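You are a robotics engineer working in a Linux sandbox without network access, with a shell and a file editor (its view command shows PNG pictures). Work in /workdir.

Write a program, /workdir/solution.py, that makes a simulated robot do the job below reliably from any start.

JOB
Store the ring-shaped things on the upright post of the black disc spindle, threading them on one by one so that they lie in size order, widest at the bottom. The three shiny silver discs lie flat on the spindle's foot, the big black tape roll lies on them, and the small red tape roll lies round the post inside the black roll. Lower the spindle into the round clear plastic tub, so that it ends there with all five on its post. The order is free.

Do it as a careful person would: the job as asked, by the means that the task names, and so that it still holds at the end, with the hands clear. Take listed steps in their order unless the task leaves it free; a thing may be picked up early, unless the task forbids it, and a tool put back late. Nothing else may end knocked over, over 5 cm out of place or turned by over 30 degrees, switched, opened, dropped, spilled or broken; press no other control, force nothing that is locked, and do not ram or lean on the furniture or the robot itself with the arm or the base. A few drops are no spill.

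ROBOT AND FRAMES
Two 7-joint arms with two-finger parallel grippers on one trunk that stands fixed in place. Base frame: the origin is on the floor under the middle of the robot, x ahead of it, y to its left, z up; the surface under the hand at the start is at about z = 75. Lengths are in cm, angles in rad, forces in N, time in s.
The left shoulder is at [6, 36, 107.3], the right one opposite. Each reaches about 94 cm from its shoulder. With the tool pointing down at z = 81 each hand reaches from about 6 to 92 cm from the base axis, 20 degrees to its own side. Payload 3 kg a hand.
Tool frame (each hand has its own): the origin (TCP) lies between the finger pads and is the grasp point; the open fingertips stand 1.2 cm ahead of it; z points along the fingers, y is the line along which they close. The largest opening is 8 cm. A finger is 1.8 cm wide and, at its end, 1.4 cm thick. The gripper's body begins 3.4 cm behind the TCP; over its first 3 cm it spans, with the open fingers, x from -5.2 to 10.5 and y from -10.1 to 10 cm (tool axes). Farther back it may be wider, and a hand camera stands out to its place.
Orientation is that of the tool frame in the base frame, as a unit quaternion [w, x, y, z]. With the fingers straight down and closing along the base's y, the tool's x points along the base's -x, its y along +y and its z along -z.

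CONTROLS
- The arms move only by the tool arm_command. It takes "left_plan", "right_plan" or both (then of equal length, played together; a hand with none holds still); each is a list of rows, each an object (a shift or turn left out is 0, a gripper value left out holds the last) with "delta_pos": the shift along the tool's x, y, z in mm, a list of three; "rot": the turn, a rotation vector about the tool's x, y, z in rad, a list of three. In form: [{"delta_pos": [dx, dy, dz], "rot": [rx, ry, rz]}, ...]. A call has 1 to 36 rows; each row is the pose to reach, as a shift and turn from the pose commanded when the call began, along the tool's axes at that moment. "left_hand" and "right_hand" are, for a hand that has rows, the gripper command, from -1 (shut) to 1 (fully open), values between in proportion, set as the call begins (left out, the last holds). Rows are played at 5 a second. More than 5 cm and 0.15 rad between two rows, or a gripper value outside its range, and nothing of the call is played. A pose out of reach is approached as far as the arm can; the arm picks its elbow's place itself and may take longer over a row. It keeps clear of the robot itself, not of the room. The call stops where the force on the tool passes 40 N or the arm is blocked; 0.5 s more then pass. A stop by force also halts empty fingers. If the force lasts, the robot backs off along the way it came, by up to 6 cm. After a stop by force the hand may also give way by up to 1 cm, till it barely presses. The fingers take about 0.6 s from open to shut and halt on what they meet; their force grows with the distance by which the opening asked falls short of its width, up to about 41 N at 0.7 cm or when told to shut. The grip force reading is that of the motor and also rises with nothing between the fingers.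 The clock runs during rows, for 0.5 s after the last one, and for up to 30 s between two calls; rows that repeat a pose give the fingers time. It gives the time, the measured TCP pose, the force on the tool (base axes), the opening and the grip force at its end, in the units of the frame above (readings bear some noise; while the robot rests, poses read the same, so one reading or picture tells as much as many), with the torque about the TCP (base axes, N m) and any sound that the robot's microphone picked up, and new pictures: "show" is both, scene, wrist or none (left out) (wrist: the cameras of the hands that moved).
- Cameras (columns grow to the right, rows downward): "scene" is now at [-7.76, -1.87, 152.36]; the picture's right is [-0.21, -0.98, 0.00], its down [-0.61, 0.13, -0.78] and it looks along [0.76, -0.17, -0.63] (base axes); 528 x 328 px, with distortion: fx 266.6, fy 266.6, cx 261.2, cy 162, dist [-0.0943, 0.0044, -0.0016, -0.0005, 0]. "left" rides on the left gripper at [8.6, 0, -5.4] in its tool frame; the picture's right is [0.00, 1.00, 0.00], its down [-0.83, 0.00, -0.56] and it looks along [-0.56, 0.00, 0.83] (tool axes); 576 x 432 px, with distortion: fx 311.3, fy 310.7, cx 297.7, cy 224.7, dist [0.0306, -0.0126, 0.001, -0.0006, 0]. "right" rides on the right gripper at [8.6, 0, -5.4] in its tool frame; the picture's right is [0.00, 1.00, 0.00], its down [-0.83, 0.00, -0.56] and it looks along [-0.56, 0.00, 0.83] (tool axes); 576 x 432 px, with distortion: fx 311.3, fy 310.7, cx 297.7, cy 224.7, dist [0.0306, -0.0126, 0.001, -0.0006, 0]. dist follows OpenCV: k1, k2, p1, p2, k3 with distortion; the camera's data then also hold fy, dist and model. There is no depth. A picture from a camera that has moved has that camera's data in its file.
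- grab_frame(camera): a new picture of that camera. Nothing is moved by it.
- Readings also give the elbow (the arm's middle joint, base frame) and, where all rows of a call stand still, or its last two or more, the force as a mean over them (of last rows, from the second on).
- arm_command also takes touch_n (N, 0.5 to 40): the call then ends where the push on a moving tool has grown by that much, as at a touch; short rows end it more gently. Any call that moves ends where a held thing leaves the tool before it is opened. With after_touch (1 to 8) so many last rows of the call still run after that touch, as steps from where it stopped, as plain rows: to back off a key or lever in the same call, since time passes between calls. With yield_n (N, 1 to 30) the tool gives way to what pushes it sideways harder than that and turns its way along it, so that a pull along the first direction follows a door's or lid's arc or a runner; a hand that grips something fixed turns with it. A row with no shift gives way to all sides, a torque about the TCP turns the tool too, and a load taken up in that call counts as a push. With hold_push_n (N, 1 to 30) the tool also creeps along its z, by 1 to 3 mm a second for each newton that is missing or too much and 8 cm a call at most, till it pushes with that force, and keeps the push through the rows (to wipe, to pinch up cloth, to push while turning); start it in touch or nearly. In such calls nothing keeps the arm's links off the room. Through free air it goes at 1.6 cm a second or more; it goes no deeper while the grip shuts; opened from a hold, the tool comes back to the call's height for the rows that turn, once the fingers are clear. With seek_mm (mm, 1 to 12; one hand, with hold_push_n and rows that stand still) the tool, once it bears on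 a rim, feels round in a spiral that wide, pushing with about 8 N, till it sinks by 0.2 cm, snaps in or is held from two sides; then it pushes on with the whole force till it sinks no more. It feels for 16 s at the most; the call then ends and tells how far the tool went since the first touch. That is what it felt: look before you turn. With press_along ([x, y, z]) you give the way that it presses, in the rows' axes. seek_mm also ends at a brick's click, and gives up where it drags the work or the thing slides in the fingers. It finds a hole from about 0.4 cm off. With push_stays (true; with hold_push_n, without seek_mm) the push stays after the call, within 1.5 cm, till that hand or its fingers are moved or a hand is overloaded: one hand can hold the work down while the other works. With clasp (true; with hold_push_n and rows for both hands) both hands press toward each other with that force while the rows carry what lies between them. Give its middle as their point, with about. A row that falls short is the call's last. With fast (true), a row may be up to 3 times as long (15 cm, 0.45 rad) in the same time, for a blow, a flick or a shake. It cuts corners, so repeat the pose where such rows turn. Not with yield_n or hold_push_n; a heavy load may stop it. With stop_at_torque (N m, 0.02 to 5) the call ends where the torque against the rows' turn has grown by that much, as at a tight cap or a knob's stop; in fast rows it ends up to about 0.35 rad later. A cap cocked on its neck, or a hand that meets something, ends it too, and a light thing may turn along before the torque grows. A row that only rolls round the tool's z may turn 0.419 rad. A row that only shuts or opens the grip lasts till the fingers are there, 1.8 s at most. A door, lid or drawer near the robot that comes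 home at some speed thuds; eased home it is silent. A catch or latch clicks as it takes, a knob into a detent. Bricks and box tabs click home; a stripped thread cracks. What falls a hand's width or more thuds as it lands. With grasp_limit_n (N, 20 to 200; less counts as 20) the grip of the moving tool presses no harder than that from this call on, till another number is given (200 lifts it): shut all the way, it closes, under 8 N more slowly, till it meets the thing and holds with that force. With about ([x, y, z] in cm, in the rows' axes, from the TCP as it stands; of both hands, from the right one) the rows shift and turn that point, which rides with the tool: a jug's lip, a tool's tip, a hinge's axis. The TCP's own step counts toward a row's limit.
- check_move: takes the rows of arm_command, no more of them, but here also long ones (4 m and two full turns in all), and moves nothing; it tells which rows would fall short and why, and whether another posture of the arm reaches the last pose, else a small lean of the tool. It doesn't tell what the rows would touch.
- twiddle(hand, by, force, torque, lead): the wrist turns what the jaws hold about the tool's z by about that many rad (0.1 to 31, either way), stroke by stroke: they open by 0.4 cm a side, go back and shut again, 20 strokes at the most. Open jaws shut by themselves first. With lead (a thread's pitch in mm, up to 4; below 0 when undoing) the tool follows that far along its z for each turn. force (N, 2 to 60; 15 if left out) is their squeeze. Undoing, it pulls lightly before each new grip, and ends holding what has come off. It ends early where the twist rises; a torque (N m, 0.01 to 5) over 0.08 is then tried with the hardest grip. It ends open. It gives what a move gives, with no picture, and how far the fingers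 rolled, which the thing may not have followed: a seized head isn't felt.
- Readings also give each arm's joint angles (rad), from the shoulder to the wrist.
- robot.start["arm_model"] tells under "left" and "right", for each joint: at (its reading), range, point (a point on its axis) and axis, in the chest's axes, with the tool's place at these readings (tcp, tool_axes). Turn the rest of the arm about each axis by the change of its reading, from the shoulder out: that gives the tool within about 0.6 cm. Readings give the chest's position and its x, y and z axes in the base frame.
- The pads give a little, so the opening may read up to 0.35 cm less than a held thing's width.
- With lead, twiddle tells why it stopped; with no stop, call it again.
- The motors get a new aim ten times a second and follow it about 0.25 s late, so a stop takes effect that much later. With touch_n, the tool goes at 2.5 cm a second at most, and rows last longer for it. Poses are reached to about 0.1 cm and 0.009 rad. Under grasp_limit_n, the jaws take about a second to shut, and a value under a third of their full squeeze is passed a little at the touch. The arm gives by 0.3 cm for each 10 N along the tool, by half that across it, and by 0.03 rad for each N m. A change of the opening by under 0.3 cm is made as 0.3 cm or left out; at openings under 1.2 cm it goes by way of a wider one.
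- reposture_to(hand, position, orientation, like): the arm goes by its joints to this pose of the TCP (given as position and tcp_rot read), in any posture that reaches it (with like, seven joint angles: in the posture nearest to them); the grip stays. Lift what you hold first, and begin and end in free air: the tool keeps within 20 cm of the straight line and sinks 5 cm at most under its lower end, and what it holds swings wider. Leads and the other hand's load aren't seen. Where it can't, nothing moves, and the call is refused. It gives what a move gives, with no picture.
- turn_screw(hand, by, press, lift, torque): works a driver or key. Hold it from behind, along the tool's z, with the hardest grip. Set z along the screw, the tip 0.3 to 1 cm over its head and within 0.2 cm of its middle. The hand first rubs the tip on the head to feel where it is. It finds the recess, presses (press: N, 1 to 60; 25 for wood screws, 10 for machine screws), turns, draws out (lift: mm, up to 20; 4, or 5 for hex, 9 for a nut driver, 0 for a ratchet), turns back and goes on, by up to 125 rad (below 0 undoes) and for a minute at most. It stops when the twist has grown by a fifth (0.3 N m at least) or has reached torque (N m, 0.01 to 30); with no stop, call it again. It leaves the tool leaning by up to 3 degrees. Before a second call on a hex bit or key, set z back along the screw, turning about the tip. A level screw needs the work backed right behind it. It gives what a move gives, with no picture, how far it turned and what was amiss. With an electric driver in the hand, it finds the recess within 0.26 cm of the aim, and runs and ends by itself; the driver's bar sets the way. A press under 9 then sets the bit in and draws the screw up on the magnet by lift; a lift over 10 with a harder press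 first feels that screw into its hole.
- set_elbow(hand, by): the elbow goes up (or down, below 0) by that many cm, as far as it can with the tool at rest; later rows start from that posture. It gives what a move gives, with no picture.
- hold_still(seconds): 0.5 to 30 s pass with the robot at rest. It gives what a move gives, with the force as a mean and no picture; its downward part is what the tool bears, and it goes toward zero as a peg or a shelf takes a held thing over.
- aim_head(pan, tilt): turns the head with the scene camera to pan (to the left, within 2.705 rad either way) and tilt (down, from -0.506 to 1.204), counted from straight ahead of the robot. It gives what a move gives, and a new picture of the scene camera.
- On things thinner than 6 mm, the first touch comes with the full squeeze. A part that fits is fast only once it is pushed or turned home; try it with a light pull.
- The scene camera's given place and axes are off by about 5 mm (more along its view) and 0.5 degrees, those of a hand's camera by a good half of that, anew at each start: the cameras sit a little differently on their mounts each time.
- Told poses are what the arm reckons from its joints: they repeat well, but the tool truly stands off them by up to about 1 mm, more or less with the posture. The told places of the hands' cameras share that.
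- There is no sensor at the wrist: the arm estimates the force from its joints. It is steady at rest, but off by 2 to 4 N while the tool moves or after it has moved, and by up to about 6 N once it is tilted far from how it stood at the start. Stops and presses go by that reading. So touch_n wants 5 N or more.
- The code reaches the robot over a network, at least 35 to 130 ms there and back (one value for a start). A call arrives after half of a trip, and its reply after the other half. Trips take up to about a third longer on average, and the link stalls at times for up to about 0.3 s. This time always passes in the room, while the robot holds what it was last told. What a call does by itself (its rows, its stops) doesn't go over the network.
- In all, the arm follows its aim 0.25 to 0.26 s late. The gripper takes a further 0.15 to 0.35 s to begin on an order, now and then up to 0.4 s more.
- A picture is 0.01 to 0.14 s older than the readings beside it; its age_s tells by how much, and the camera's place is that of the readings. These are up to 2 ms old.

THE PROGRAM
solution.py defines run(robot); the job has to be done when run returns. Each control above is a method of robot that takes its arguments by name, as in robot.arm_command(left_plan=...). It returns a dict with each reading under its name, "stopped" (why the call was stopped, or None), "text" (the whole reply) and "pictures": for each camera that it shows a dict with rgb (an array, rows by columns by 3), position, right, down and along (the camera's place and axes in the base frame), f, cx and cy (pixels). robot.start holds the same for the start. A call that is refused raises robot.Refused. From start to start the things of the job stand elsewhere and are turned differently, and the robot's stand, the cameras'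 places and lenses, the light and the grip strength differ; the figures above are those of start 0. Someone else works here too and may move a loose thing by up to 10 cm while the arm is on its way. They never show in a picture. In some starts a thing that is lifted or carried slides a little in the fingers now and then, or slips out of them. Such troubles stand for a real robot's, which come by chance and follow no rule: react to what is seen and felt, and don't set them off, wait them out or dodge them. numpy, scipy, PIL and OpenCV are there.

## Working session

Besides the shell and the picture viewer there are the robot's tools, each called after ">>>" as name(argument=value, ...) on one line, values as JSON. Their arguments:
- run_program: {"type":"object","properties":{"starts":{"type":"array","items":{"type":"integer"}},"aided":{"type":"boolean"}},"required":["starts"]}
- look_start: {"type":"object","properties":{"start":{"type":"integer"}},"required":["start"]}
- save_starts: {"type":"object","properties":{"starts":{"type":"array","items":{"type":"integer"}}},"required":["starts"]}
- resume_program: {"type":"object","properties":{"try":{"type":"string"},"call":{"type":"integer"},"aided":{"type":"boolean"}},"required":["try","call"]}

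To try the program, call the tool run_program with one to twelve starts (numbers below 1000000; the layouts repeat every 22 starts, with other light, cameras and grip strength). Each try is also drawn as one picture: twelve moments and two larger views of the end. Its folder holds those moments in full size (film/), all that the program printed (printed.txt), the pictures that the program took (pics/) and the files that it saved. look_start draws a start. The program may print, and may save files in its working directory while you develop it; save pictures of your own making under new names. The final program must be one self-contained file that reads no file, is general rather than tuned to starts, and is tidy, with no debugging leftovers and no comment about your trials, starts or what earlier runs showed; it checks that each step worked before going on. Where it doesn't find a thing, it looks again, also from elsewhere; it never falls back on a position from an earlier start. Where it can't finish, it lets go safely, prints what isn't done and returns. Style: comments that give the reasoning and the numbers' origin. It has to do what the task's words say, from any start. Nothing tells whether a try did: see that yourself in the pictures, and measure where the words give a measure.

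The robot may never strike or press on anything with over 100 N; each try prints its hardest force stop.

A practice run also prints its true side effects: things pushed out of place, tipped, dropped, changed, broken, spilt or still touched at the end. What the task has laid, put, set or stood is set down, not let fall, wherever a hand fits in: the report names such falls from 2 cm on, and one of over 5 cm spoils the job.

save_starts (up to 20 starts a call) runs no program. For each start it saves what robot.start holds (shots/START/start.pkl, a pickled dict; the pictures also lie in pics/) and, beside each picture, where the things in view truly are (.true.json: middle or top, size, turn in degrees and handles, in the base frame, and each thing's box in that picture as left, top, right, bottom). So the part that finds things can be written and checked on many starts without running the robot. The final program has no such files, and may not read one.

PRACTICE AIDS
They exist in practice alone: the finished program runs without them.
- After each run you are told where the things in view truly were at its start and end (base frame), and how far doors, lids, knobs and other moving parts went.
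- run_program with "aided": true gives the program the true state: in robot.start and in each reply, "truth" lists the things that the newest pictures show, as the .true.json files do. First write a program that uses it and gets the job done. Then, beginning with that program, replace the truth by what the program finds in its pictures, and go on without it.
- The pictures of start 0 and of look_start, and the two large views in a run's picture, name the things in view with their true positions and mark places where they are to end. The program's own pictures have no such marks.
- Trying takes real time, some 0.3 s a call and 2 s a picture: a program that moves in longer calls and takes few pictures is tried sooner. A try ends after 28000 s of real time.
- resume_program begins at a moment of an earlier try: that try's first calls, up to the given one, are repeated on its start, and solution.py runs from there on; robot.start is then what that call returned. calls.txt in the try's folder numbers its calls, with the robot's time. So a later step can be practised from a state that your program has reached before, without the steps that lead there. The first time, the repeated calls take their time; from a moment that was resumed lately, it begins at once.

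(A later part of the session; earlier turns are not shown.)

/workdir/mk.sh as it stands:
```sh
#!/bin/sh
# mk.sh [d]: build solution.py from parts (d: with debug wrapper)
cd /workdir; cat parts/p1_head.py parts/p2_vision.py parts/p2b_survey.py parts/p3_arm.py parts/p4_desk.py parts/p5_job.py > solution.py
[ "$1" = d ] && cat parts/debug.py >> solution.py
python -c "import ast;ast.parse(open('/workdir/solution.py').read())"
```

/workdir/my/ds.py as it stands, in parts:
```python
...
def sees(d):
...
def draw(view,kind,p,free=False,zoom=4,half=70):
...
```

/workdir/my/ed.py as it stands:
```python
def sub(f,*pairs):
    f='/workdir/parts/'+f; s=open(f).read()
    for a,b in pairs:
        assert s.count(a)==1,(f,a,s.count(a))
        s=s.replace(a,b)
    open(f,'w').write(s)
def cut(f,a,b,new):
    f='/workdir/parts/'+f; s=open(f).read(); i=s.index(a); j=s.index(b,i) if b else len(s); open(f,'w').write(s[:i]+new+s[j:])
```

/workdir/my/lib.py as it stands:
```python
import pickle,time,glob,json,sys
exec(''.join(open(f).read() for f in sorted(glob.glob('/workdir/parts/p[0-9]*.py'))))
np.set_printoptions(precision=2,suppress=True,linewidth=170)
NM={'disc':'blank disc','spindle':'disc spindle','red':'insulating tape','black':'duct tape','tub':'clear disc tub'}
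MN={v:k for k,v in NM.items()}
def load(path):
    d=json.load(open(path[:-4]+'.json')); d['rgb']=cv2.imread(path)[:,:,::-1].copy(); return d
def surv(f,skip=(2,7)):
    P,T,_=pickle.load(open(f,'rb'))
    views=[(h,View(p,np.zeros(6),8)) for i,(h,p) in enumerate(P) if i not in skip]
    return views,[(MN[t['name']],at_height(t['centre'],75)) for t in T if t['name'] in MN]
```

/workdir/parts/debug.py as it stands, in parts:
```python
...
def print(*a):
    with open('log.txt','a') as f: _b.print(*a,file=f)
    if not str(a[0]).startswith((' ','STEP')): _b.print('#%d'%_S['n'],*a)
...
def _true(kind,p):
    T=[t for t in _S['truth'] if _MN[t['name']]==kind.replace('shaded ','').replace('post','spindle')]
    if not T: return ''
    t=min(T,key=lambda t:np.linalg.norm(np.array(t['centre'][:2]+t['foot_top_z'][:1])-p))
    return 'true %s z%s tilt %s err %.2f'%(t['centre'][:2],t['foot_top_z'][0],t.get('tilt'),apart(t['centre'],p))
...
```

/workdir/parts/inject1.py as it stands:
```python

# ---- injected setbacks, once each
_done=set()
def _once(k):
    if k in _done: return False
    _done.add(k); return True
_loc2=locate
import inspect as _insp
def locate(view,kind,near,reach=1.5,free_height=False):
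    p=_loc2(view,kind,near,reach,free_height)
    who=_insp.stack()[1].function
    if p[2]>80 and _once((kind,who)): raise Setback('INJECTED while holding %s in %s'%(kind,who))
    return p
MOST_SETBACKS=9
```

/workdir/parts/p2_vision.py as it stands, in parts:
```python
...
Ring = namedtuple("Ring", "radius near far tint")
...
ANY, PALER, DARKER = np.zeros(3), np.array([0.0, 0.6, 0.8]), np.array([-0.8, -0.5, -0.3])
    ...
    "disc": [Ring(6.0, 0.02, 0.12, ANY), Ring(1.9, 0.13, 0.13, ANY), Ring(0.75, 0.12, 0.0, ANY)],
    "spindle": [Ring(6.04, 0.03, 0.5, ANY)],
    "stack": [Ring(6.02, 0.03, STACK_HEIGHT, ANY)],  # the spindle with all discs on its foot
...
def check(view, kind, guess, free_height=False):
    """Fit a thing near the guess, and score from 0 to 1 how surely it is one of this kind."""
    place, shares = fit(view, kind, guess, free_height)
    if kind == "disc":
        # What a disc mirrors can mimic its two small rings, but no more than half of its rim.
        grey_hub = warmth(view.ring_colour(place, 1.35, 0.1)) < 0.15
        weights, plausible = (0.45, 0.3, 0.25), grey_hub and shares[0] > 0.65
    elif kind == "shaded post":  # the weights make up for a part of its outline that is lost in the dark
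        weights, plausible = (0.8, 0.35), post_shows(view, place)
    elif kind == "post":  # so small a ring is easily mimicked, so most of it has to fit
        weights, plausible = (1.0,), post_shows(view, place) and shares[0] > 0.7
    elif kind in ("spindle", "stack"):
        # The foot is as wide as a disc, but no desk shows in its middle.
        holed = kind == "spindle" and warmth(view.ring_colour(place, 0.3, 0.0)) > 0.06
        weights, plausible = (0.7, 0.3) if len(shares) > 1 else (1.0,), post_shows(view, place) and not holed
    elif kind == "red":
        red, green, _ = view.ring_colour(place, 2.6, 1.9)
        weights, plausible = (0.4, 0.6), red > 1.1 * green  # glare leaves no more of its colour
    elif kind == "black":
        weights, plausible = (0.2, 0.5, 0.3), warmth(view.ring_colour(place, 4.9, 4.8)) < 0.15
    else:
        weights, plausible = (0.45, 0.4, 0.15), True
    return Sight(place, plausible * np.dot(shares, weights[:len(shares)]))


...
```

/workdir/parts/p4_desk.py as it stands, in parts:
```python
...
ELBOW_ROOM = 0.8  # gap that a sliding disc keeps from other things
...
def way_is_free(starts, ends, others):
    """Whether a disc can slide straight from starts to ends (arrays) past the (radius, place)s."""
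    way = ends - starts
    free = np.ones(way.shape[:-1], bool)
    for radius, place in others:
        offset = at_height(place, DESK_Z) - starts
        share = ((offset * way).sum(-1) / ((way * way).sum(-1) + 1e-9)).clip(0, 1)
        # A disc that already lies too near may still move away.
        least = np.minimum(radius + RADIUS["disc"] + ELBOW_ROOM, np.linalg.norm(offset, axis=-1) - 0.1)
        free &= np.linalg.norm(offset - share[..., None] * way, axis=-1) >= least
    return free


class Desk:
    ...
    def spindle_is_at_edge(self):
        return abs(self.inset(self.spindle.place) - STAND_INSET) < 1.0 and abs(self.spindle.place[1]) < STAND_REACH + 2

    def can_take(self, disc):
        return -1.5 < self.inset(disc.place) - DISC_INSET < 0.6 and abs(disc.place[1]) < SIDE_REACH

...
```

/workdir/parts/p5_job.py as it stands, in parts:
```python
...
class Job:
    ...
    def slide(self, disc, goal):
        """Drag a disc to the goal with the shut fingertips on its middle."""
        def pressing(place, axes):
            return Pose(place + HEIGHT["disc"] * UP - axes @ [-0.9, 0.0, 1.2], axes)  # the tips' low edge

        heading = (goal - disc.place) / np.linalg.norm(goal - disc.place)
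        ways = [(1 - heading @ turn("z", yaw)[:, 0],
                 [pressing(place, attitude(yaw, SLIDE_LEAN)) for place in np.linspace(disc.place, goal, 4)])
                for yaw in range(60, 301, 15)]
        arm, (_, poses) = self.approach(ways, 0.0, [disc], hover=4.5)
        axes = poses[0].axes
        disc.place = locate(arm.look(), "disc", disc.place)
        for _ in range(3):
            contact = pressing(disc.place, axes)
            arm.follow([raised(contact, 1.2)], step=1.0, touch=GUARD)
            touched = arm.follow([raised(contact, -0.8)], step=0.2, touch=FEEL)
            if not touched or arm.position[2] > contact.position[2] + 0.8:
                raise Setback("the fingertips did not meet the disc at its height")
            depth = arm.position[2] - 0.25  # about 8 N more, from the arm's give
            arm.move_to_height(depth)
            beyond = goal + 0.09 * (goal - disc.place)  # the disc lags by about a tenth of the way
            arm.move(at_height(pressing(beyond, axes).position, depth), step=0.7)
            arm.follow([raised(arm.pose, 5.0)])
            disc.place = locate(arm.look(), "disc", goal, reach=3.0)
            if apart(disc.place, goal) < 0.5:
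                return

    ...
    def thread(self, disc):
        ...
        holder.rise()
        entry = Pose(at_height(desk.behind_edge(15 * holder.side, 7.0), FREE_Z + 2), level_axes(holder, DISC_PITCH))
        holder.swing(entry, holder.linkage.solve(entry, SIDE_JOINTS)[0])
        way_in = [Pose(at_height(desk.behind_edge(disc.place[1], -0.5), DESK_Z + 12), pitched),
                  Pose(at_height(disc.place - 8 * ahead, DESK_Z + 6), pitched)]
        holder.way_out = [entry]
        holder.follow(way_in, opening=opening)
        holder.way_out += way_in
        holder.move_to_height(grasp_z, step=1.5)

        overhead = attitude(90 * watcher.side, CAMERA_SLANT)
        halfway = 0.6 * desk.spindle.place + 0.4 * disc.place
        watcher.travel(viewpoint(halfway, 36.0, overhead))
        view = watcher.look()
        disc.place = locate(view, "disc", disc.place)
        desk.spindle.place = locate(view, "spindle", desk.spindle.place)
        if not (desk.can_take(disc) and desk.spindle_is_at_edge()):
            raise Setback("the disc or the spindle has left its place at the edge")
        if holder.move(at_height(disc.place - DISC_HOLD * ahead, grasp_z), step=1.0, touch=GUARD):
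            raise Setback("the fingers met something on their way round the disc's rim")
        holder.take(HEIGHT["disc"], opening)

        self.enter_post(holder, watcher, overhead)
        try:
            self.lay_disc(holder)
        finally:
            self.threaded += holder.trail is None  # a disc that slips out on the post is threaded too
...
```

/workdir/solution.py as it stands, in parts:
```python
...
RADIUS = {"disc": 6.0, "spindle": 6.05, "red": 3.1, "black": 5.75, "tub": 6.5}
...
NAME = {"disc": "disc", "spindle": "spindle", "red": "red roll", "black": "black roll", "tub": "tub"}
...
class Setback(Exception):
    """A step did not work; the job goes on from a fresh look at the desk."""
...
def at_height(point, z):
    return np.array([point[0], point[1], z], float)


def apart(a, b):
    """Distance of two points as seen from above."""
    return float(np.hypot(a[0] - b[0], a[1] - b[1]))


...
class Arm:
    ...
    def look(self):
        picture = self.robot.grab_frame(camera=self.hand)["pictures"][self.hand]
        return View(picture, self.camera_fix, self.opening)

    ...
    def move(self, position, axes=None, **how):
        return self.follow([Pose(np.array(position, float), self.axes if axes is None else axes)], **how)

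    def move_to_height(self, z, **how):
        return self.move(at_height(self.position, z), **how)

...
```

```bash
cd /workdir && sed -n '/STEP #18/,/STEP #34/p' runs/025_start37/log.txt | cut -c1-170; sed -n 19,29p runs/025_start37/calls.txt; python - <<'E'
import glob,re,numpy as np
# all slides: error after first stroke
out=[]
for f in sorted(glob.glob('/workdir/runs/02[1-5]*/log.txt')):
    L=open(f).read().split('STEP')
    for s in L:
        if ' slide ' in s[:20]:
            m=re.findall(r'see #(\d+) pic\d+ disc \[(.*?)\] moved (\S+)',s)
            if len(m)>1: out.append((float(m[1][2]),f.split('/')[-2],m[1][0],m[0][1],m[1][1]))
for o in sorted(out)[::-1][:8]: print(o)
print(len(out))
E
```

```text
STEP #18 slide ('disc', array([54.49,  8.93, 75.  ])) [50.91 16.   75.  ] cpu 19
    #19 rep r p[41.97, -42.05, 108.0] F[0.5, -2.1, -0.1] w8.0   [-0.13 -0.58 -0.04  2.61 -0.02  1.11 -0.15]
    #20 rep l p[54.83, 8.61, 97.97] F[0.9, 1.2, -1.7] w8.0   [-0.88  0.23  1.35  2.38 -0.29  0.39 -3.24]
    #21 arm l p[54.72, 8.64, 81.03] F[0.2, 0.2, 0.3] w0.0   
  see #22 pic30 disc [54.55  8.9  75.  ] moved 0.06 score 1.00 true [54.5, 9.0] z75.0 tilt 0 err 0.11
    #23 arm l p[54.88, 8.6, 77.76] F[0.6, 0.0, 0.8] w0.0   
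    #24 arm l p[54.86, 8.55, 76.55] F[1.0, -0.2, -0.8] w0.0 TOUCH  
    #25 arm l p[54.87, 8.54, 76.54] F[0.5, 0.6, 3.7] w0.0   
    #26 arm l p[50.95, 16.18, 76.55] F[3.1, -3.4, 11.2] w0.0   
    #27 arm l p[50.84, 16.33, 81.08] F[1.5, 0.2, -0.7] w0.0   
  see #28 pic37 disc [50.17 13.4  75.  ] moved 2.70 score 0.95 true [50.2, 13.5] z75.0 tilt 0 err 0.10
    #29 arm l p[50.55, 13.06, 77.72] F[0.8, -0.4, -0.6] w0.0   
    #30 arm l p[50.51, 13.08, 76.56] F[0.8, 0.3, 1.0] w0.0 TOUCH  
    #31 arm l p[50.53, 13.08, 76.54] F[0.7, 0.8, 4.4] w0.0   
    #32 arm l p[51.21, 15.75, 76.52] F[-0.2, -3.4, 9.8] w0.0   
    #33 arm l p[51.21, 15.97, 81.13] F[1.1, -0.5, -1.5] w0.0   
  see #34 pic44 disc [50.81 15.91 75.  ] moved 0.14 score 0.99 true [50.8, 16.0] z75.0 tilt 0 err 0.09
STEP #34 slide ('disc', array([54.53, -7.05, 75.  ])) [ 50.93 -11.    75.  ] cpu 20
STEP #185 thread ('disc', array([51.48, 16.02, 75.  ])) cpu 86
    #186 rep r p[41.96, -42.03, 108.0] F[-0.3, -2.3, -4.0] w8.0   [-0.13 -0.58 -0.04  2.61 -0.02  1.11 -0.14]
    #187 rep l p[54.92, 14.95, 99.94] F[0.1, 0.0, -0.7] w8.0   [ 0.92 -0.04 -0.38  2.62 -2.46  0.98 -1.93]
    #188 arm l p[43.42, 16.01, 81.05] F[0.4, -1.2, -1.7] w4.81   
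    #189 arm l p[43.44, 15.96, 76.94] F[0.5, -0.7, -0.5] w4.81   
    #190 rep r p[53.16, 4.1, 101.68] F[-1.4, -0.3, -1.5] w8.0   [ 0.76  0.16 -0.13  2.11  0.84  0.68  1.58]
  see #191 pic244 disc [51.55 16.08 75.  ] moved 0.08 score 0.98 true [51.5, 16.1] z75.0 tilt 0 err 0.05
  see #191 pic244 spindle [54.26  2.89 75.  ] moved 0.06 score 0.83 true [54.2, 2.9] z75.0 tilt 0 err 0.06
Setback: the disc or the spindle has left its place at the edge
    #192 rep r p[41.97, -42.03, 107.97] F[-0.8, -0.3, -1.7] w8.0   [-0.11 -0.58 -0.05  2.61 -0.03  1.11 -0.14]
    #193 arm l p[43.45, 16.08, 81.0] F[0.3, -0.5, -2.6] w4.81   
    #194 arm l p[47.46, 16.0, 86.99] F[0.5, -1.4, -1.2] w4.81   
    #195 arm l p[54.95, 15.03, 100.03] F[1.0, -2.0, -2.3] w4.81   
    #196 rep l p[42.01, 42.05, 108.0] F[1.2, -0.8, -0.5] w4.81   [-0.11 -0.58 -0.04  2.6  -0.03  1.12 -0.14]
STEP #196 survey cpu 87
    #197 rep l p[60.34, 9.7, 98.69] F[1.8, -1.1, -0.5] w4.81   [ 0.44  0.21 -0.1   2.09  0.84  0.82  1.32]
    #198 arm l p[60.36, 9.75, 98.72] F[1.1, -0.9, -0.2] w8.0   
    #200 rep l p[53.86, 25.48, 107.23] F[1.2, -1.3, 0.4] w8.0   [ 0.19 -0.02  0.    2.05  0.05  1.37  0.18]
    #202 rep l p[64.28, 36.38, 101.72] F[-0.8, -2.1, 2.6] w8.0   [ 0.07  0.37  0.09  1.7  -0.49  1.49 -0.75]
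    #204 rep l p[59.24, 14.99, 98.55] F[-0.2, 0.6, 0.8] w8.0   [ 0.16  0.17  0.37  2.15 -0.9   0.94 -1.15]
    #206 rep l p[41.93, 42.02, 107.99] F[0.9, -1.9, 0.6] w8.0   [-0.12 -0.58 -0.04  2.61 -0.02  1.11 -0.14]
    #207 rep r p[61.5, -10.08, 98.65] F[-0.9, -2.3, -0.9] w8.0   [ 0.5   0.24 -0.18  2.06  0.85  0.84  1.31]
    #209 rep r p[55.84, -22.22, 107.26] F[-1.7, -0.8, -0.7] w8.0   [0.12 0.06 0.13 1.96 0.06 1.38 0.23]
    #211 rep r p[63.19, -34.27, 101.67] F[-2.6, -2.9, -1.3] w8.0   [ 0.08  0.35  0.11  1.73 -0.47  1.49 -0.71]
    #213 rep r p[59.43, -14.19, 98.53] F[-1.9, -2.1, -1.8] w8.0   [ 0.13  0.19  0.41  2.13 -0.9   0.95 -1.14]
  edge [47.93 47.93] [('red', [68.1, 29.9, 75.0]), ('black', [67.6, -7.1, 75.0]), ('tub', [61.5, -25.8, 75.0]), ('spindle', [54.2, 2.9, 75.0]), ('disc', [51.5, 16.0, 75.0
STEP #214 thread ('disc', array([51.47, 16.04, 75.  ])) cpu 102
    #215 rep r p[41.98, -42.05, 108.01] F[-1.9, -2.4, -1.0] w8.0   [-0.12 -0.58 -0.04  2.61 -0.03  1.11 -0.14]
    #216 rep l p[54.92, 15.0, 100.04] F[2.0, -0.9, -1.3] w8.0   [ 0.91 -0.04 -0.36  2.62 -2.47  0.97 -1.93]
    #217 arm l p[43.51, 16.08, 80.93] F[0.7, -1.1, -1.4] w4.81   
    #218 arm l p[43.56, 16.08, 76.85] F[0.6, -1.5, -0.4] w4.81   
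    #219 rep r p[53.1, 4.12, 101.71] F[-0.9, -3.4, -0.6] w8.0   [ 0.7   0.15 -0.07  2.12  0.84  0.66  1.58]
  see #220 pic282 disc [51.56 16.07 75.  ] moved 0.09 score 0.95 true [51.5, 16.1] z75.0 tilt 0 err 0.07
  see #220 pic282 spindle [54.26  2.89 75.  ] moved 0.09 score 0.85 true [54.2, 2.9] z75.0 tilt 0 err 0.06
Setback: the disc or the spindle has left its place at the edge
    #221 rep r p[41.99, -41.99, 108.02] F[-0.3, -1.0, 0.0] w8.0   [-0.11 -0.58 -0.05  2.61 -0.03  1.12 -0.14]
    #222 arm l p[43.46, 16.03, 80.99] F[-0.1, -1.4, -1.2] w4.81   
    #223 arm l p[47.42, 16.04, 87.05] F[-1.4, -0.1, -2.7] w4.81   
    #224 arm l p[54.91, 14.93, 100.05] F[-0.1, -1.9, -2.1] w4.81   
    #225 rep l p[41.99, 41.96, 108.0] F[0.7, -1.0, 0.3] w4.81   [-0.11 -0.58 -0.05  2.61 -0.03  1.12 -0.14]
STEP #225 survey cpu 102
    #226 rep l p[59.88, 11.41, 98.67] F[0.8, -0.3, -1.0] w4.81   [ 0.39  0.18 -0.08  2.12  0.83  0.83  1.31]
    #227 arm l p[59.88, 11.41, 98.75] F[1.3, -0.3, -2.3] w8.0   
    #229 rep l p[57.58, 22.31, 107.21] F[0.7, -0.5, 0.5] w8.0   [0.08 0.11 0.17 1.89 0.04 1.4  0.24]
    #231 rep l p[65.97, 34.06, 101.74] F[-2.0, -1.2, 2.3] w8.0   [ 0.05  0.44  0.15  1.6  -0.5   1.53 -0.72]
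    #233 rep l p[60.86, 13.37, 98.51] F[-0.6, 0.2, 1.4] w8.0   [ 0.2   0.23  0.35  2.07 -0.9   0.97 -1.16]
    #235 rep l p[41.93, 42.04, 108.03] F[1.0, -1.5, 0.4] w8.0   [-0.13 -0.58 -0.03  2.61 -0.02  1.11 -0.15]
    #236 rep r p[61.21, -14.53, 98.7] F[-1.7, -2.2, -0.7] w8.0   [ 0.33  0.19 -0.09  2.11  0.82  0.86  1.27]
    #238 rep r p[55.99, -26.38, 107.22] F[-0.8, 0.1, -1.3] w8.0   [0.14 0.04 0.03 1.98 0.04 1.38 0.16]
    #240 rep r p[65.2, -31.87, 101.7] F[-1.5, -1.2, -1.3] w8.0   [ 0.1   0.43  0.13  1.62 -0.47  1.54 -0.69]
    #242 rep r p[56.67, -14.11, 98.57] F[-1.6, 0.4, -1.7] w8.0   [ 0.12  0.13  0.44  2.21 -0.89  0.94 -1.13]
  edge [47.93 47.9 ] [('red', [68.1, 29.9, 75.0]), ('black', [67.5, -7.0, 75.0]), ('tub', [61.5, -25.7, 75.0]), ('spindle', [54.2, 3.0, 75.0]), ('disc', [50.8, -11.0, 75.
STEP #243 thread ('disc', array([51.47, 16.07, 75.  ])) cpu 117
    #244 rep r p[42.01, -42.0, 107.98] F[0.1, -2.4, -0.3] w8.0   [-0.12 -0.58 -0.04  2.61 -0.03  1.11 -0.14]
    #245 rep l p[54.85, 14.99, 100.03] F[-0.9, -0.5, -0.9] w8.0   [ 0.88 -0.04 -0.33  2.62 -2.46  0.98 -1.93]
    #246 arm l p[43.46, 16.06, 80.99] F[0.3, -0.5, 0.0] w4.81   
    #247 arm l p[43.51, 16.0, 76.93] F[-1.0, -1.0, -1.8] w4.81   
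    #248 rep r p[53.1, 4.13, 101.73] F[-0.7, -3.1, 0.2] w8.0   [ 0.78  0.16 -0.15  2.12  0.85  0.68  1.57]
  see #249 pic320 disc [51.55 16.08 75.  ] moved 0.08 score 0.97 true [51.5, 16.1] z75.0 tilt 0 err 0.05
  see #249 pic320 spindle [54.26  2.91 75.  ] moved 0.06 score 0.86 true [54.2, 2.9] z75.0 tilt 0 err 0.06
Setback: the disc or the spindle has left its place at the edge
    #250 rep r p[42.0, -42.01, 108.0] F[1.0, -0.6, -0.8] w8.0   [-0.11 -0.58 -0.05  2.61 -0.03  1.11 -0.14]
    #251 arm l p[43.42, 16.11, 80.94] F[0.8, -0.7, -1.6] w4.81   
    #252 arm l p[47.41, 16.04, 87.06] F[-0.4, -0.3, -1.7] w4.81   
    #253 arm l p[54.87, 15.04, 100.05] F[-0.8, -1.0, -1.9] w4.81   
    #254 rep l p[41.98, 42.03, 107.98] F[-0.3, -0.2, 0.1] w4.81   [-0.12 -0.58 -0.04  2.61 -0.03  1.11 -0.14]
STEP #254 survey cpu 117
    #255 rep l p[59.37, 11.29, 98.72] F[1.2, 0.2, -1.1] w4.81   [ 0.39  0.17 -0.07  2.14  0.83  0.82  1.31]
    #256 arm l p[59.37, 11.3, 98.73] F[0.6, -0.5, -1.5] w8.0   
    #258 rep l p[54.72, 24.93, 107.25] F[1.0, -1.8, -0.1] w8.0   [0.12 0.01 0.09 2.01 0.05 1.38 0.19]
    #260 rep l p[66.86, 36.18, 101.75] F[-1.3, -1.6, 2.4] w8.0   [ 0.09  0.46  0.07  1.57 -0.48  1.52 -0.77]
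    #262 rep l p[57.69, 14.89, 98.61] F[0.2, -0.5, 1.0] w8.0   [ 0.14  0.13  0.41  2.2  -0.89  0.93 -1.15]
    #264 rep l p[41.97, 42.02, 107.98] F[0.3, -1.4, -1.0] w8.0   [-0.12 -0.58 -0.04  2.61 -0.02  1.11 -0.14]
    #265 rep r p[64.18, -9.68, 98.68] F[-0.6, -3.0, -1.3] w8.0   [ 0.59  0.32 -0.3   1.95  0.88  0.9   1.31]
    #267 rep r p[55.1, -25.97, 107.22] F[0.0, -0.1, -1.4] w8.0   [0.06 0.02 0.12 2.   0.05 1.38 0.17]
    #269 rep r p[66.98, -35.66, 101.71] F[-2.6, -1.6, -2.7] w8.0   [ 0.06  0.46  0.11  1.56 -0.49  1.54 -0.75]
    #271 rep r p[56.98, -14.01, 98.59] F[-0.6, -0.7, -2.9] w8.0   [ 0.12  0.13  0.45  2.2  -0.89  0.95 -1.13]
  edge [47.94 47.93] [('red', [68.2, 29.9, 75.0]), ('black', [67.6, -7.1, 75.0]), ('tub', [61.5, -25.8, 75.0]), ('spindle', [54.2, 3.0, 75.0]), ('disc', [51.4, 16.0, 75.0
STEP #272 thread ('disc', array([51.45, 16.03, 75.  ])) cpu 133
    #273 rep r p[41.99, -42.01, 108.01] F[-2.3, -2.3, -2.6] w8.0   [-0.12 -0.58 -0.04  2.61 -0.03  1.11 -0.14]
    #274 rep l p[54.93, 14.98, 100.04] F[0.5, -0.3, -1.9] w8.0   [ 0.92 -0.04 -0.37  2.61 -2.47  0.97 -1.93]
    #275 arm l p[43.5, 16.06, 80.93] F[1.6, -1.1, -0.9] w4.81   
    #276 arm l p[43.53, 16.11, 76.9] F[-0.3, -1.1, -1.0] w4.81   
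    #277 rep r p[53.05, 4.2, 101.68] F[-1.4, -1.0, -0.6] w8.0   [ 0.77  0.16 -0.14  2.12  0.85  0.68  1.58]
  see #278 pic358 disc [51.54 16.06 75.  ] moved 0.10 score 0.95 true [51.5, 16.1] z75.0 tilt 0 err 0.06
  see #278 pic358 spindle [54.25  2.89 75.  ] moved 0.11 score 0.83 true [54.2, 2.9] z75.0 tilt 0 err 0.05
Setback: the disc or the spindle has left its place at the edge
    #279 rep r p[41.98, -42.0, 108.05] F[0.0, -1.3, 0.5] w8.0   [-0.11 -0.58 -0.05  2.61 -0.03  1.11 -0.14]
    #280 arm l p[43.42, 16.02, 81.0] F[1.3, 0.1, -2.3] w4.81   
    #281 arm l p[47.45, 16.06, 87.0] F[-0.6, -0.5, -2.4] w4.81   
    #282 arm l p[54.98, 14.96, 100.03] F[-0.7, -1.2, -1.4] w4.81   
    #283 rep l p[42.03, 42.02, 108.01] F[0.1, 0.9, -1.5] w4.81   [-0.11 -0.58 -0.05  2.61 -0.03  1.11 -0.14]
STEP #283 survey cpu 133
    #284 rep l p[63.92, 12.93, 98.71] F[1.0, -1.5, -1.7] w4.81   [ 0.48  0.28 -0.23  1.99  0.85  0.91  1.28]
    #285 arm l p[63.86, 13.06, 98.74] F[2.1, -1.2, -1.5] w8.0   
    #287 rep l p[57.85, 27.57, 107.18] F[1.0, -1.6, -0.4] w8.0   [0.03 0.09 0.13 1.92 0.03 1.4  0.14]
    #289 rep l p[65.48, 36.7, 101.64] F[-0.2, -1.3, 1.0] w8.0   [ 0.03  0.41  0.13  1.65 -0.5   1.5  -0.75]
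    #291 rep l p[57.34, 14.13, 98.53] F[1.2, 0.4, 0.8] w8.0   [ 0.11  0.14  0.45  2.19 -0.89  0.95 -1.13]
    #293 rep l p[41.98, 42.06, 108.02] F[0.5, -0.7, 0.4] w8.0   [-0.12 -0.58 -0.05  2.61 -0.03  1.11 -0.14]
    #294 rep r p[63.0, -10.69, 98.69] F[-2.2, -2.9, 2.6] w8.0   [ 0.47  0.27 -0.17  2.01  0.85  0.87  1.31]
    #296 rep r p[53.08, -25.62, 107.25] F[-1.1, -2.3, -3.0] w8.0   [ 0.12 -0.04  0.08  2.08  0.05  1.36  0.18]
    #298 rep r p[66.49, -34.2, 101.69] F[-1.0, -0.8, -0.1] w8.0   [ 0.11  0.45  0.07  1.58 -0.47  1.54 -0.74]
    #300 rep r p[59.36, -18.11, 98.55] F[0.0, -2.6, -1.0] w8.0   [ 0.15  0.13  0.31  2.21 -0.9   0.88 -1.19]
  edge [47.93 47.9 ] [('red', [68.1, 29.9, 75.0]), ('black', [67.6, -7.1, 75.0]), ('tub', [61.5, -25.7, 75.0]), ('spindle', [54.2, 2.9, 75.0]), ('disc', [50.7, -11.1, 75.
STEP #301 thread ('disc', array([51.46, 16.06, 75.  ])) cpu 149
    #302 rep r p[41.94, -41.98, 107.94] F[0.4, -1.3, -0.8] w8.0   [-0.14 -0.58 -0.03  2.61 -0.02  1.11 -0.15]
    #303 rep l p[54.9, 15.01, 100.03] F[0.5, -1.2, -1.0] w8.0   [ 0.95 -0.04 -0.41  2.62 -2.48  0.98 -1.92]
    #304 arm l p[43.41, 16.05, 80.97] F[1.0, -0.2, 0.0] w4.81   
    #305 arm l p[43.35, 16.07, 76.9] F[1.7, 0.1, -0.8] w4.81   
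    #306 rep r p[53.08, 4.18, 101.7] F[0.6, -2.8, 2.2] w8.0   [ 0.78  0.16 -0.15  2.12  0.86  0.68  1.57]
  see #307 pic396 disc [51.54 16.09 75.  ] moved 0.09 score 0.98 true [51.5, 16.1] z75.0 tilt 0 err 0.04
  see #307 pic396 spindle [54.26  2.91 75.  ] moved 0.06 score 0.84 true [54.2, 2.9] z75.0 tilt 0 err 0.06
Setback: the disc or the spindle has left its place at the edge
    #308 rep r p[42.02, -42.03, 107.99] F[-0.1, 0.4, -2.3] w8.0   [-0.11 -0.58 -0.05  2.61 -0.03  1.11 -0.14]
    #309 arm l p[43.53, 16.03, 81.07] F[0.7, -0.4, -2.6] w4.81   
    #310 arm l p[47.35, 16.04, 86.99] F[0.1, 0.3, -1.5] w4.81   
    #311 arm l p[54.92, 15.02, 100.02] F[0.6, -1.2, -2.7] w4.81   
    #312 rep l p[41.95, 41.99, 107.99] F[1.2, 0.3, 0.5] w4.81   [-0.11 -0.58 -0.05  2.61 -0.03  1.12 -0.14]
STEP #312 survey cpu 149
    #313 rep l p[62.2, 12.11, 98.76] F[1.2, 0.1, -1.3] w4.81   [ 0.41  0.24 -0.13  2.05  0.83  0.87  1.3 ]
    #314 arm l p[62.08, 12.13, 98.66] F[0.0, -0.5, -0.4] w8.0   
    #316 rep l p[52.64, 27.89, 107.24] F[0.4, -1.1, 0.8] w8.0   [-0.11 -0.07  0.26  2.1   0.06  1.36  0.13]
    #318 rep l p[64.4, 31.52, 101.68] F[-1.1, -1.7, 2.1] w8.0   [ 0.06  0.41  0.19  1.65 -0.49  1.55 -0.67]
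    #320 rep l p[60.55, 19.19, 98.57] F[0.2, 0.5, 1.8] w8.0   [ 0.11  0.14  0.33  2.19 -0.92  0.87 -1.21]
    #322 rep l p[41.96, 41.98, 108.0] F[1.8, -0.4, 1.6] w8.0   [-0.13 -0.58 -0.03  2.61 -0.02  1.11 -0.14]
    #323 rep r p[62.55, -13.05, 98.66] F[-2.2, -2.2, 0.2] w8.0   [ 0.39  0.24 -0.13  2.04  0.83  0.88  1.29]
    #325 rep r p[53.23, -24.02, 107.26] F[-2.5, -1.2, 0.2] w8.0   [ 0.09 -0.03  0.13  2.06  0.06  1.36  0.21]
    #327 rep r p[62.19, -34.06, 101.73] F[-1.1, -2.5, 0.0] w8.0   [ 0.08  0.32  0.12  1.77 -0.47  1.48 -0.7 ]
    #329 rep r p[59.51, -13.47, 98.51] F[-0.1, -2.3, -1.0] w8.0   [ 0.18  0.2   0.38  2.11 -0.9   0.96 -1.14]
  edge [47.96 47.94] [('red', [68.1, 29.9, 75.0]), ('black', [67.6, -7.1, 75.0]), ('tub', [61.5, -25.7, 75.0]), ('spindle', [54.3, 2.8, 75.0]), ('disc', [50.8, -11.0, 75.
STEP #330 thread ('disc', array([51.49, 16.03, 75.  ])) cpu 165
    #331 rep r p[41.95, -41.99, 108.0] F[0.5, -2.4, 0.1] w8.0   [-0.12 -0.58 -0.04  2.61 -0.02  1.11 -0.14]
    #332 rep l p[54.91, 15.0, 99.98] F[1.0, 0.0, -1.4] w8.0   [ 0.96 -0.04 -0.41  2.62 -2.47  0.97 -1.92]
    #333 arm l p[43.55, 16.14, 81.01] F[0.7, 0.2, 0.0] w4.81   
    #334 arm l p[43.49, 16.07, 76.94] F[1.1, -0.8, -1.7] w4.81   
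    #335 rep r p[53.13, 4.03, 101.71] F[-2.3, -2.0, -1.2] w8.0   [ 0.72  0.15 -0.09  2.12  0.84  0.68  1.58]
  see #336 pic434 disc [51.55 16.08 75.  ] moved 0.07 score 0.97 true [51.5, 16.1] z75.0 tilt 0 err 0.06
  see #336 pic434 spindle [54.26  2.91 75.  ] moved 0.09 score 0.85 true [54.2, 2.9] z75.0 tilt 0 err 0.06
Setback: the disc or the spindle has left its place at the edge
    #337 rep r p[42.01, -42.03, 108.02] F[-1.7, -2.7, -0.8] w8.0   [-0.11 -0.58 -0.05  2.61 -0.03  1.11 -0.14]
    #338 arm l p[43.5, 16.08, 80.94] F[0.0, -0.5, -2.6] w4.81   
    #339 arm l p[47.43, 15.98, 87.07] F[1.4, -0.9, -0.8] w4.81   
    #340 arm l p[54.93, 15.04, 99.97] F[0.3, -0.8, -2.3] w4.81   
    #341 rep l p[42.02, 42.0, 108.01] F[-0.3, 0.1, -0.1] w4.81   [-0.11 -0.58 -0.05  2.61 -0.03  1.11 -0.14]
Not done: 3 of the discs are not on the post; the red roll is not in its place; the black roll is not in its place; the spindle was not seen standing in the tub
19 41.6 s reposture_to
20 46.5 s reposture_to
21 48.3 s arm_command
22 48.4 s grab_frame
23 50.4 s arm_command
24 53.0 s arm_command
25 53.7 s arm_command
26 56.9 s arm_command
27 58.1 s arm_command
28 58.1 s grab_frame
29 60.8 s arm_command
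(2.7, '025_start37', '28', '54.55  8.9  75.  ', '50.17 13.4  75.  ')
(0.51, '022_start8', '62', '67.34 18.36 75.  ', '55.64 19.68 75.  ')
(0.44, '022_start10', '67', '60.8  29.31 75.  ', '55.92 22.56 75.  ')
(0.42, '024_start21', '50', '48.58 27.28 75.  ', '46.29 23.28 75.  ')
(0.37, '024_start22', '113', '54.14 30.23 75.  ', '50.85 22.63 75.  ')
(0.33, '024_start18', '116', '55.59 29.39 75.  ', '50.79 22.67 75.  ')
(0.32, '024_start24', '48', '58.88 25.69 75.  ', '56.16 23.01 75.  ')
(0.31, '022_start11', '27', '59.49 -1.01 75.  ', '56.04 -3.72 75.  ')
67
```

```bash
cd /workdir && python - <<'E'
exec(open('my/ed.py').read())
sub('p5_job.py',
('''            arm.move_to_height(depth)
            beyond = goal + 0.09 * (goal - disc.place)  # the disc lags by about a tenth of the way
            arm.move(at_height(pressing(beyond, axes).position, depth), step=0.7)
''','''            arm.move_to_height(depth)
            # A disc that was moved at the last moment must not be pushed off the desk.
            stroke = goal - locate(arm.look(), "disc", disc.place)
            arm.move(at_height(arm.position + 1.09 * stroke, depth), step=0.7)  # the disc lags by about a tenth
'''),
('''        disc.place = locate(view, "disc", disc.place)
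        desk.spindle.place = locate(view, "spindle", desk.spindle.place)
        if not (desk.can_take(disc) and desk.spindle_is_at_edge()):
            raise Setback("the disc or the spindle has left its place at the edge")
''','''        for thing in (disc, desk.spindle):
            expected, thing.place = thing.place, locate(view, thing.kind, thing.place)
            if apart(thing.place, expected) > 0.6:  # twice what two views of a thing at rest differ by
                raise Setback(f"the {NAME[thing.kind]} has left its place at the edge")
'''),
('''        holder.move_to_height(grasp_z, step=1.5)
''','''        holder.move_to_height(grasp_z, step=1.5)
        holder.way_out.append(holder.pose)
'''))
sub('p4_desk.py',
('''        # A disc that already lies too near may still move away.
        least = np.minimum(radius + RADIUS["disc"] + ELBOW_ROOM, np.linalg.norm(offset, axis=-1) - 0.1)
        free &= np.linalg.norm(offset - share[..., None] * way, axis=-1) >= least
''','''        needed = radius + RADIUS["disc"] + ELBOW_ROOM
        least = np.minimum(needed, np.linalg.norm(offset, axis=-1) - 0.1)  # one that lies too near may move away
        free &= np.linalg.norm(offset - share[..., None] * way, axis=-1) >= least
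        free &= np.linalg.norm(offset - way, axis=-1) >= needed
'''))
E
./mk.sh d && cat parts/inject1.py >> solution.py; (OMP_NUM_THREADS=1 OPENBLAS_NUM_THREADS=1 nohup python my/t7.py > my/t7.out 2>&1 &)
```

```text
(no output)
```

>>> run_program(starts=[37,40], aided=true)

```text
start 37: the program ran to its end; ended at 578 s after 279 calls; force stops 0; side effects: none; picture: runs/026_start37/film.png
truly, at the start (base frame, cm): blank disc middle [54.3, 32.5, 75.1], turned 78.0 degrees; disc spindle middle [67.5, 10.0, 80.5], turned -90.0 degrees; blank disc middle [54.5, 9.0, 75.1], turned -90.0 degrees; blank disc middle [54.5, -7.0, 75.1], turned -90.0 degrees; duct tape middle [67.5, -7.0, 77.4], turned -90.0 degrees; insulating tape middle [68.2, 29.9, 75.9], turned -165.0 degrees; clear disc tub middle [61.5, -25.6, 78.6], turned -161.0 degrees; kitchen scale tare button middle [76.9, -32.5, 76.9], slid to -0.0 (shut 0.0, open 0.2)
truly, at the end (base frame, cm): blank disc middle [54.3, 32.5, 75.1], turned 78.0 degrees; disc spindle middle [67.5, 10.0, 80.5], turned -90.0 degrees; blank disc middle [54.5, 8.8, 75.1], turned -90.0 degrees; blank disc middle [54.5, -7.0, 75.1], turned -90.0 degrees; duct tape middle [67.5, -7.0, 77.4], turned -90.0 degrees; insulating tape middle [68.2, 29.9, 75.9], turned -165.0 degrees; clear disc tub middle [61.5, -25.6, 78.6], turned -161.0 degrees
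truly, parts that move: kitchen scale tare button slides from 0 (shut) to 2 (open) mm: -0 at the start, -0 to -0 on the way, -0 at the end; clock start and pause key slides from 0 (shut) to 2 (open) mm: -0 at the start, -0 to -0 on the way, -0 at the end; clock lever turns from -4 (shut) to 4 (open) degrees: 3.5 at the start, 3.5 to 3.5 on the way, 3.5 at the end; clock plus one minute key slides from 0 (shut) to 2 (open) mm: -0 at the start, -0 to -0 on the way, -0 at the end; clock reset key slides from 0 (shut) to 2 (open) mm: -0 at the start, -0 to -0 on the way, -0 at the end; far chessboard half turns from 180 (shut) to 0 (open) degrees: -0 at the start, -0 to -0 on the way, -0 at the end; tester clear key slides from 0 (shut) to 2 (open) mm: -0 at the start, -0 to -0 on the way, -0 at the end
#26 Setback: the disc is not where it was expected
#54 Setback: the disc is not where it was expected
#82 Setback: the disc is not where it was expected
#110 Setback: the disc is not where it was expected
#137 Setback: the disc is not where it was expected
#165 Setback: the disc is not where it was expected
#193 Setback: the disc is not where it was expected
#221 Setback: the disc is not where it was expected
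#249 Setback: the disc is not where it was expected
#277 Setback: the disc is not where it was expected
#279 Not done: 3 of the discs are not on the post; the red roll is not in its place; the black roll is not in its place; the spindle was not seen standing in the tub

start 40: the program ran to its end; ended at 521 s after 271 calls; force stops 0; side effects: none; picture: runs/026_start40/film.png
truly, at the start (base frame, cm): blank disc middle [55.6, 29.3, 75.1], turned -179.0 degrees; disc spindle middle [67.5, 10.0, 80.5], turned -90.0 degrees; blank disc middle [53.3, 7.1, 75.1], turned 175.0 degrees; blank disc middle [54.5, -7.0, 75.1], turned -90.0 degrees; duct tape middle [67.5, -7.0, 77.4], turned -90.0 degrees; insulating tape middle [69.5, 50.6, 75.9], turned -98.0 degrees; clear disc tub middle [62.3, -22.6, 78.6], turned -171.0 degrees; clock lever middle [80.8, -7.0, 80.0], turned to 3.5 degrees (shut -4.0, open 4.0); clock reset key middle [76.5, -10.0, 76.7], slid to -0.0 (shut 0.0, open 0.2); clock plus one minute key middle [76.5, -7.6, 76.7], slid to -0.0 (shut 0.0, open 0.2); clock start and pause key middle [76.5, -5.2, 76.7], slid to -0.0 (shut 0.0, open 0.2)
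truly, at the end (base frame, cm): blank disc middle [55.6, 29.3, 75.1], turned -179.0 degrees; disc spindle middle [67.5, 10.0, 80.5], turned -90.0 degrees; blank disc middle [53.3, 7.1, 75.1], turned 175.0 degrees; blank disc middle [54.6, -6.8, 75.1], turned -90.0 degrees; duct tape middle [67.5, -7.0, 77.4], turned -90.0 degrees; insulating tape middle [69.5, 50.6, 75.9], turned -98.0 degrees; clear disc tub middle [62.3, -22.6, 78.6], turned -171.0 degrees
truly, parts that move: clock lever turns from -4 (shut) to 4 (open) degrees: 3.5 at the start, 3.5 to 3.5 on the way, 3.5 at the end; clock reset key slides from 0 (shut) to 2 (open) mm: -0 at the start, -0 to -0 on the way, -0 at the end; clock plus one minute key slides from 0 (shut) to 2 (open) mm: -0 at the start, -0 to -0 on the way, -0 at the end; clock start and pause key slides from 0 (shut) to 2 (open) mm: -0 at the start, -0 to -0 on the way, -0 at the end; kitchen scale tare button slides from 0 (shut) to 2 (open) mm: -0 at the start, -0 to -0 on the way, -0 at the end; far chessboard half turns from 180 (shut) to 0 (open) degrees: -0 at the start, -0 to -0 on the way, -0 at the end; tester clear key slides from 0 (shut) to 2 (open) mm: -0 at the start, -0 to -0 on the way, -0 at the end
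#25 Setback: the disc is not where it was expected
#53 Setback: the disc is not where it was expected
#80 Setback: the disc is not where it was expected
#107 Setback: the disc is not where it was expected
#134 Setback: the disc is not where it was expected
#161 Setback: the disc is not where it was expected
#188 Setback: the disc is not where it was expected
#215 Setback: the disc is not where it was expected
#242 Setback: the disc is not where it was expected
#269 Setback: the disc is not where it was expected
#271 Not done: 3 of the discs are not on the post; the red roll is not in its place; the black roll is not in its place; the spindle was not seen standing in the tub
```

```bash
cd /workdir && cat my/t7.out | tail -3; grep -h MISS runs/026_*/log.txt | cut -c1-100 | head -20; cat > my/t12.py <<'E'
exec(open('/workdir/my/ds.py').read())
ims=[]
for d,n,k,z,h in [('026_start37',26,'disc',1,280),('026_start40',25,'disc',1,280)]:
    for step,c,kind,p,f,V in sees(d):
        if c==n and kind==k: ims.append(draw(V(),kind,p,False,z,h))
cv2.imwrite('my/a.png',np.hstack(ims[:2]))
E
python my/t12.py
```

```text
16 ('MV', 'black') ROLL -19>20,-24 24>3,23 4>3,10 -10>3,-17 S-3 T T T
17 4>3,10 32>3,23 ('MV', 'tub') ROLL -12>20,-44 -12>16,-14 S-3 T T S0 -14>3,-14 T
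0 264 12
  MISS #26 pic35 disc [54.51  8.88 75.  ] [1.  0.2 0. ] Sight(place=array([54.53,  8.91, 75.  ]), sc
  MISS #54 pic73 disc [54.52  8.93 75.  ] [1.   0.39 0.  ] Sight(place=array([54.52,  8.86, 75.  ]),
  MISS #82 pic111 disc [54.53  8.9  75.  ] [1.   0.39 0.  ] Sight(place=array([54.57,  8.83, 75.  ])
  MISS #110 pic149 disc [54.53  8.84 75.  ] [0.98 0.39 0.  ] Sight(place=array([54.54,  8.76, 75.  ]
  MISS #137 pic186 disc [54.57 -7.06 75.  ] [0.96 0.59 0.  ] Sight(place=array([54.64, -7.06, 75.  ]
  MISS #165 pic224 disc [54.52  8.78 75.  ] [1.   0.39 0.  ] Sight(place=array([54.52,  8.82, 75.  ]
  MISS #193 pic262 disc [54.53  8.85 75.  ] [1.   0.33 0.  ] Sight(place=array([54.55,  8.79, 75.  ]
  MISS #221 pic300 disc [54.55  8.76 75.  ] [1.   0.46 0.  ] Sight(place=array([54.59,  8.8 , 75.  ]
  MISS #249 pic338 disc [54.54  8.77 75.  ] [1.   0.33 0.  ] Sight(place=array([54.53,  8.78, 75.  ]
  MISS #277 pic376 disc [54.48  8.79 75.  ] [1.   0.39 0.  ] Sight(place=array([54.54,  8.75, 75.  ]
  MISS #25 pic34 disc [54.55 -7.   75.  ] [0.97 0.33 0.  ] Sight(place=array([54.57, -6.95, 75.  ]),
  MISS #53 pic72 disc [53.34  7.14 75.  ] [0.96 0.52 0.  ] Sight(place=array([53.4 ,  7.14, 75.  ]),
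  MISS #80 pic109 disc [54.55 -6.96 75.  ] [0.99 0.2  0.  ] Sight(place=array([54.53, -6.9 , 75.  ])
  MISS #107 pic146 disc [54.53 -6.92 75.  ] [0.9  0.33 0.  ] Sight(place=array([54.59, -6.88, 75.  ]
  MISS #134 pic183 disc [54.57 -6.9  75.  ] [0.91 0.46 0.  ] Sight(place=array([54.57, -6.87, 75.  ]
  MISS #161 pic220 disc [54.55 -6.91 75.  ] [0.86 0.33 0.  ] Sight(place=array([54.61, -6.86, 75.  ]
  MISS #188 pic257 disc [54.58 -6.89 75.  ] [0.97 0.46 0.  ] Sight(place=array([54.63, -6.83, 75.  ]
  MISS #215 pic294 disc [54.59 -6.85 75.  ] [1.   0.39 0.  ] Sight(place=array([54.64, -6.84, 75.  ]
  MISS #242 pic331 disc [54.62 -6.83 75.  ] [0.96 0.39 0.  ] Sight(place=array([54.66, -6.8 , 75.  ]
  MISS #269 pic368 disc [54.64 -6.79 75.  ] [1.   0.46 0.  ] Sight(place=array([54.69, -6.79, 75.  ]
```

View /workdir/my/a.png

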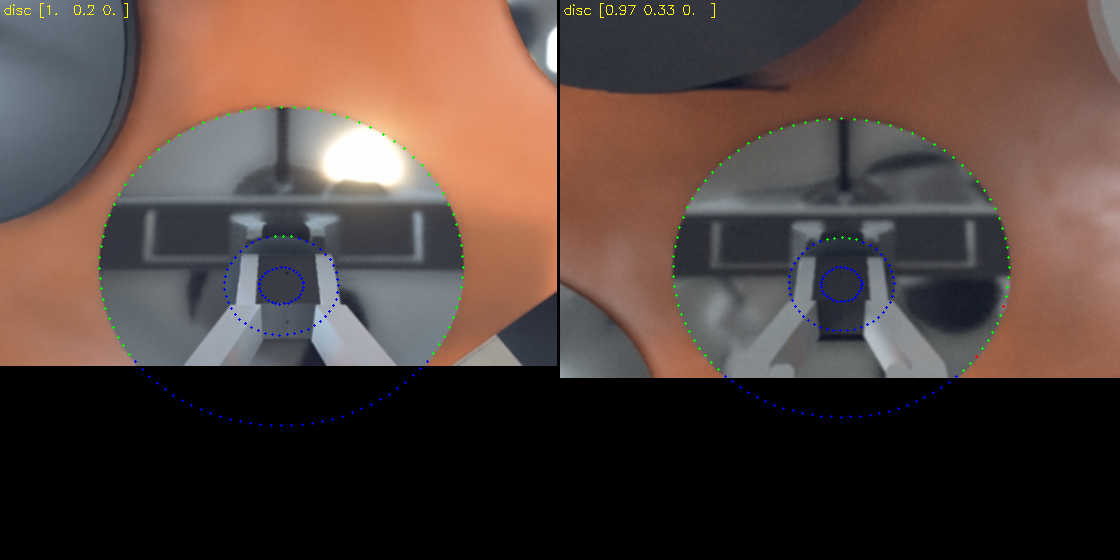

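```bash
cd /workdir && python - <<'E'
exec(open('my/ed.py').read())
sub('p5_job.py',('''goal - locate(arm.look(), "disc", disc.place)''','''goal - locate(arm.look(), "pressed disc", disc.place)'''))
sub('p2_vision.py',
('''    "spindle": [Ring(6.04''','''    "pressed disc": [Ring(6.0, 0.02, 0.12, ANY)],  # the fingertips hide its hub
    "spindle": [Ring(6.04'''),
('''    elif kind == "shaded post":''','''    elif kind == "pressed disc":
        weights, plausible = (1.0,), shares[0] > 0.65
    elif kind == "shaded post":'''))
s=open('parts/debug.py').read().replace("kind.replace('shaded ','')","kind.replace('shaded ','').replace('pressed ','').replace('stack','spindle')"); open('parts/debug.py','w').write(s)
E
cat > my/t14.py <<'E'
exec(open('/workdir/my/ds.py').read())
rng=np.random.default_rng(0)
for d in ('026_start37','026_start40'):
    miss=set(map(int,re.findall(r'MISS #(\d+)',open(f'runs/{d}/log.txt').read())))
    for step,c,kind,p,f,V in sees(d):
        if c in miss:
            v=V(); q=locate(v,'pressed disc',p); bad=0
            for _ in range(6):
                a=rng.uniform(0,6.3); g=p+rng.uniform(2.2,6)*np.array([np.cos(a),np.sin(a),0])
                with suppress(Setback): locate(v,'pressed disc',g); bad+=1
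            print(c,round(apart(p,q),2),round(check(v,'pressed disc',q).score,2),bad,end=' | ')
E
python my/t14.py; ./mk.sh d && cat parts/inject1.py >> solution.py
```

```text
26 0.04 1.0 0 | 54 0.07 1.0 0 | 82 0.08 1.0 0 | 110 0.08 0.98 0 | 137 0.07 0.96 0 | 165 0.04 1.0 0 | 193 0.07 1.0 0 | 221 0.06 1.0 0 | 249 0.01 1.0 0 | 277 0.08 1.0 0 | 25 0.05 0.96 0 | 53 0.06 0.93 0 | 80 0.06 0.97 0 | 107 0.07 0.88 0 | 134 0.03 0.91 0 | 161 0.08 0.84 0 | 188 0.07 0.99 0 | 215 0.05 1.0 0 | 242 0.05 0.93 0 | 269 0.05 1.0 0 | 
```

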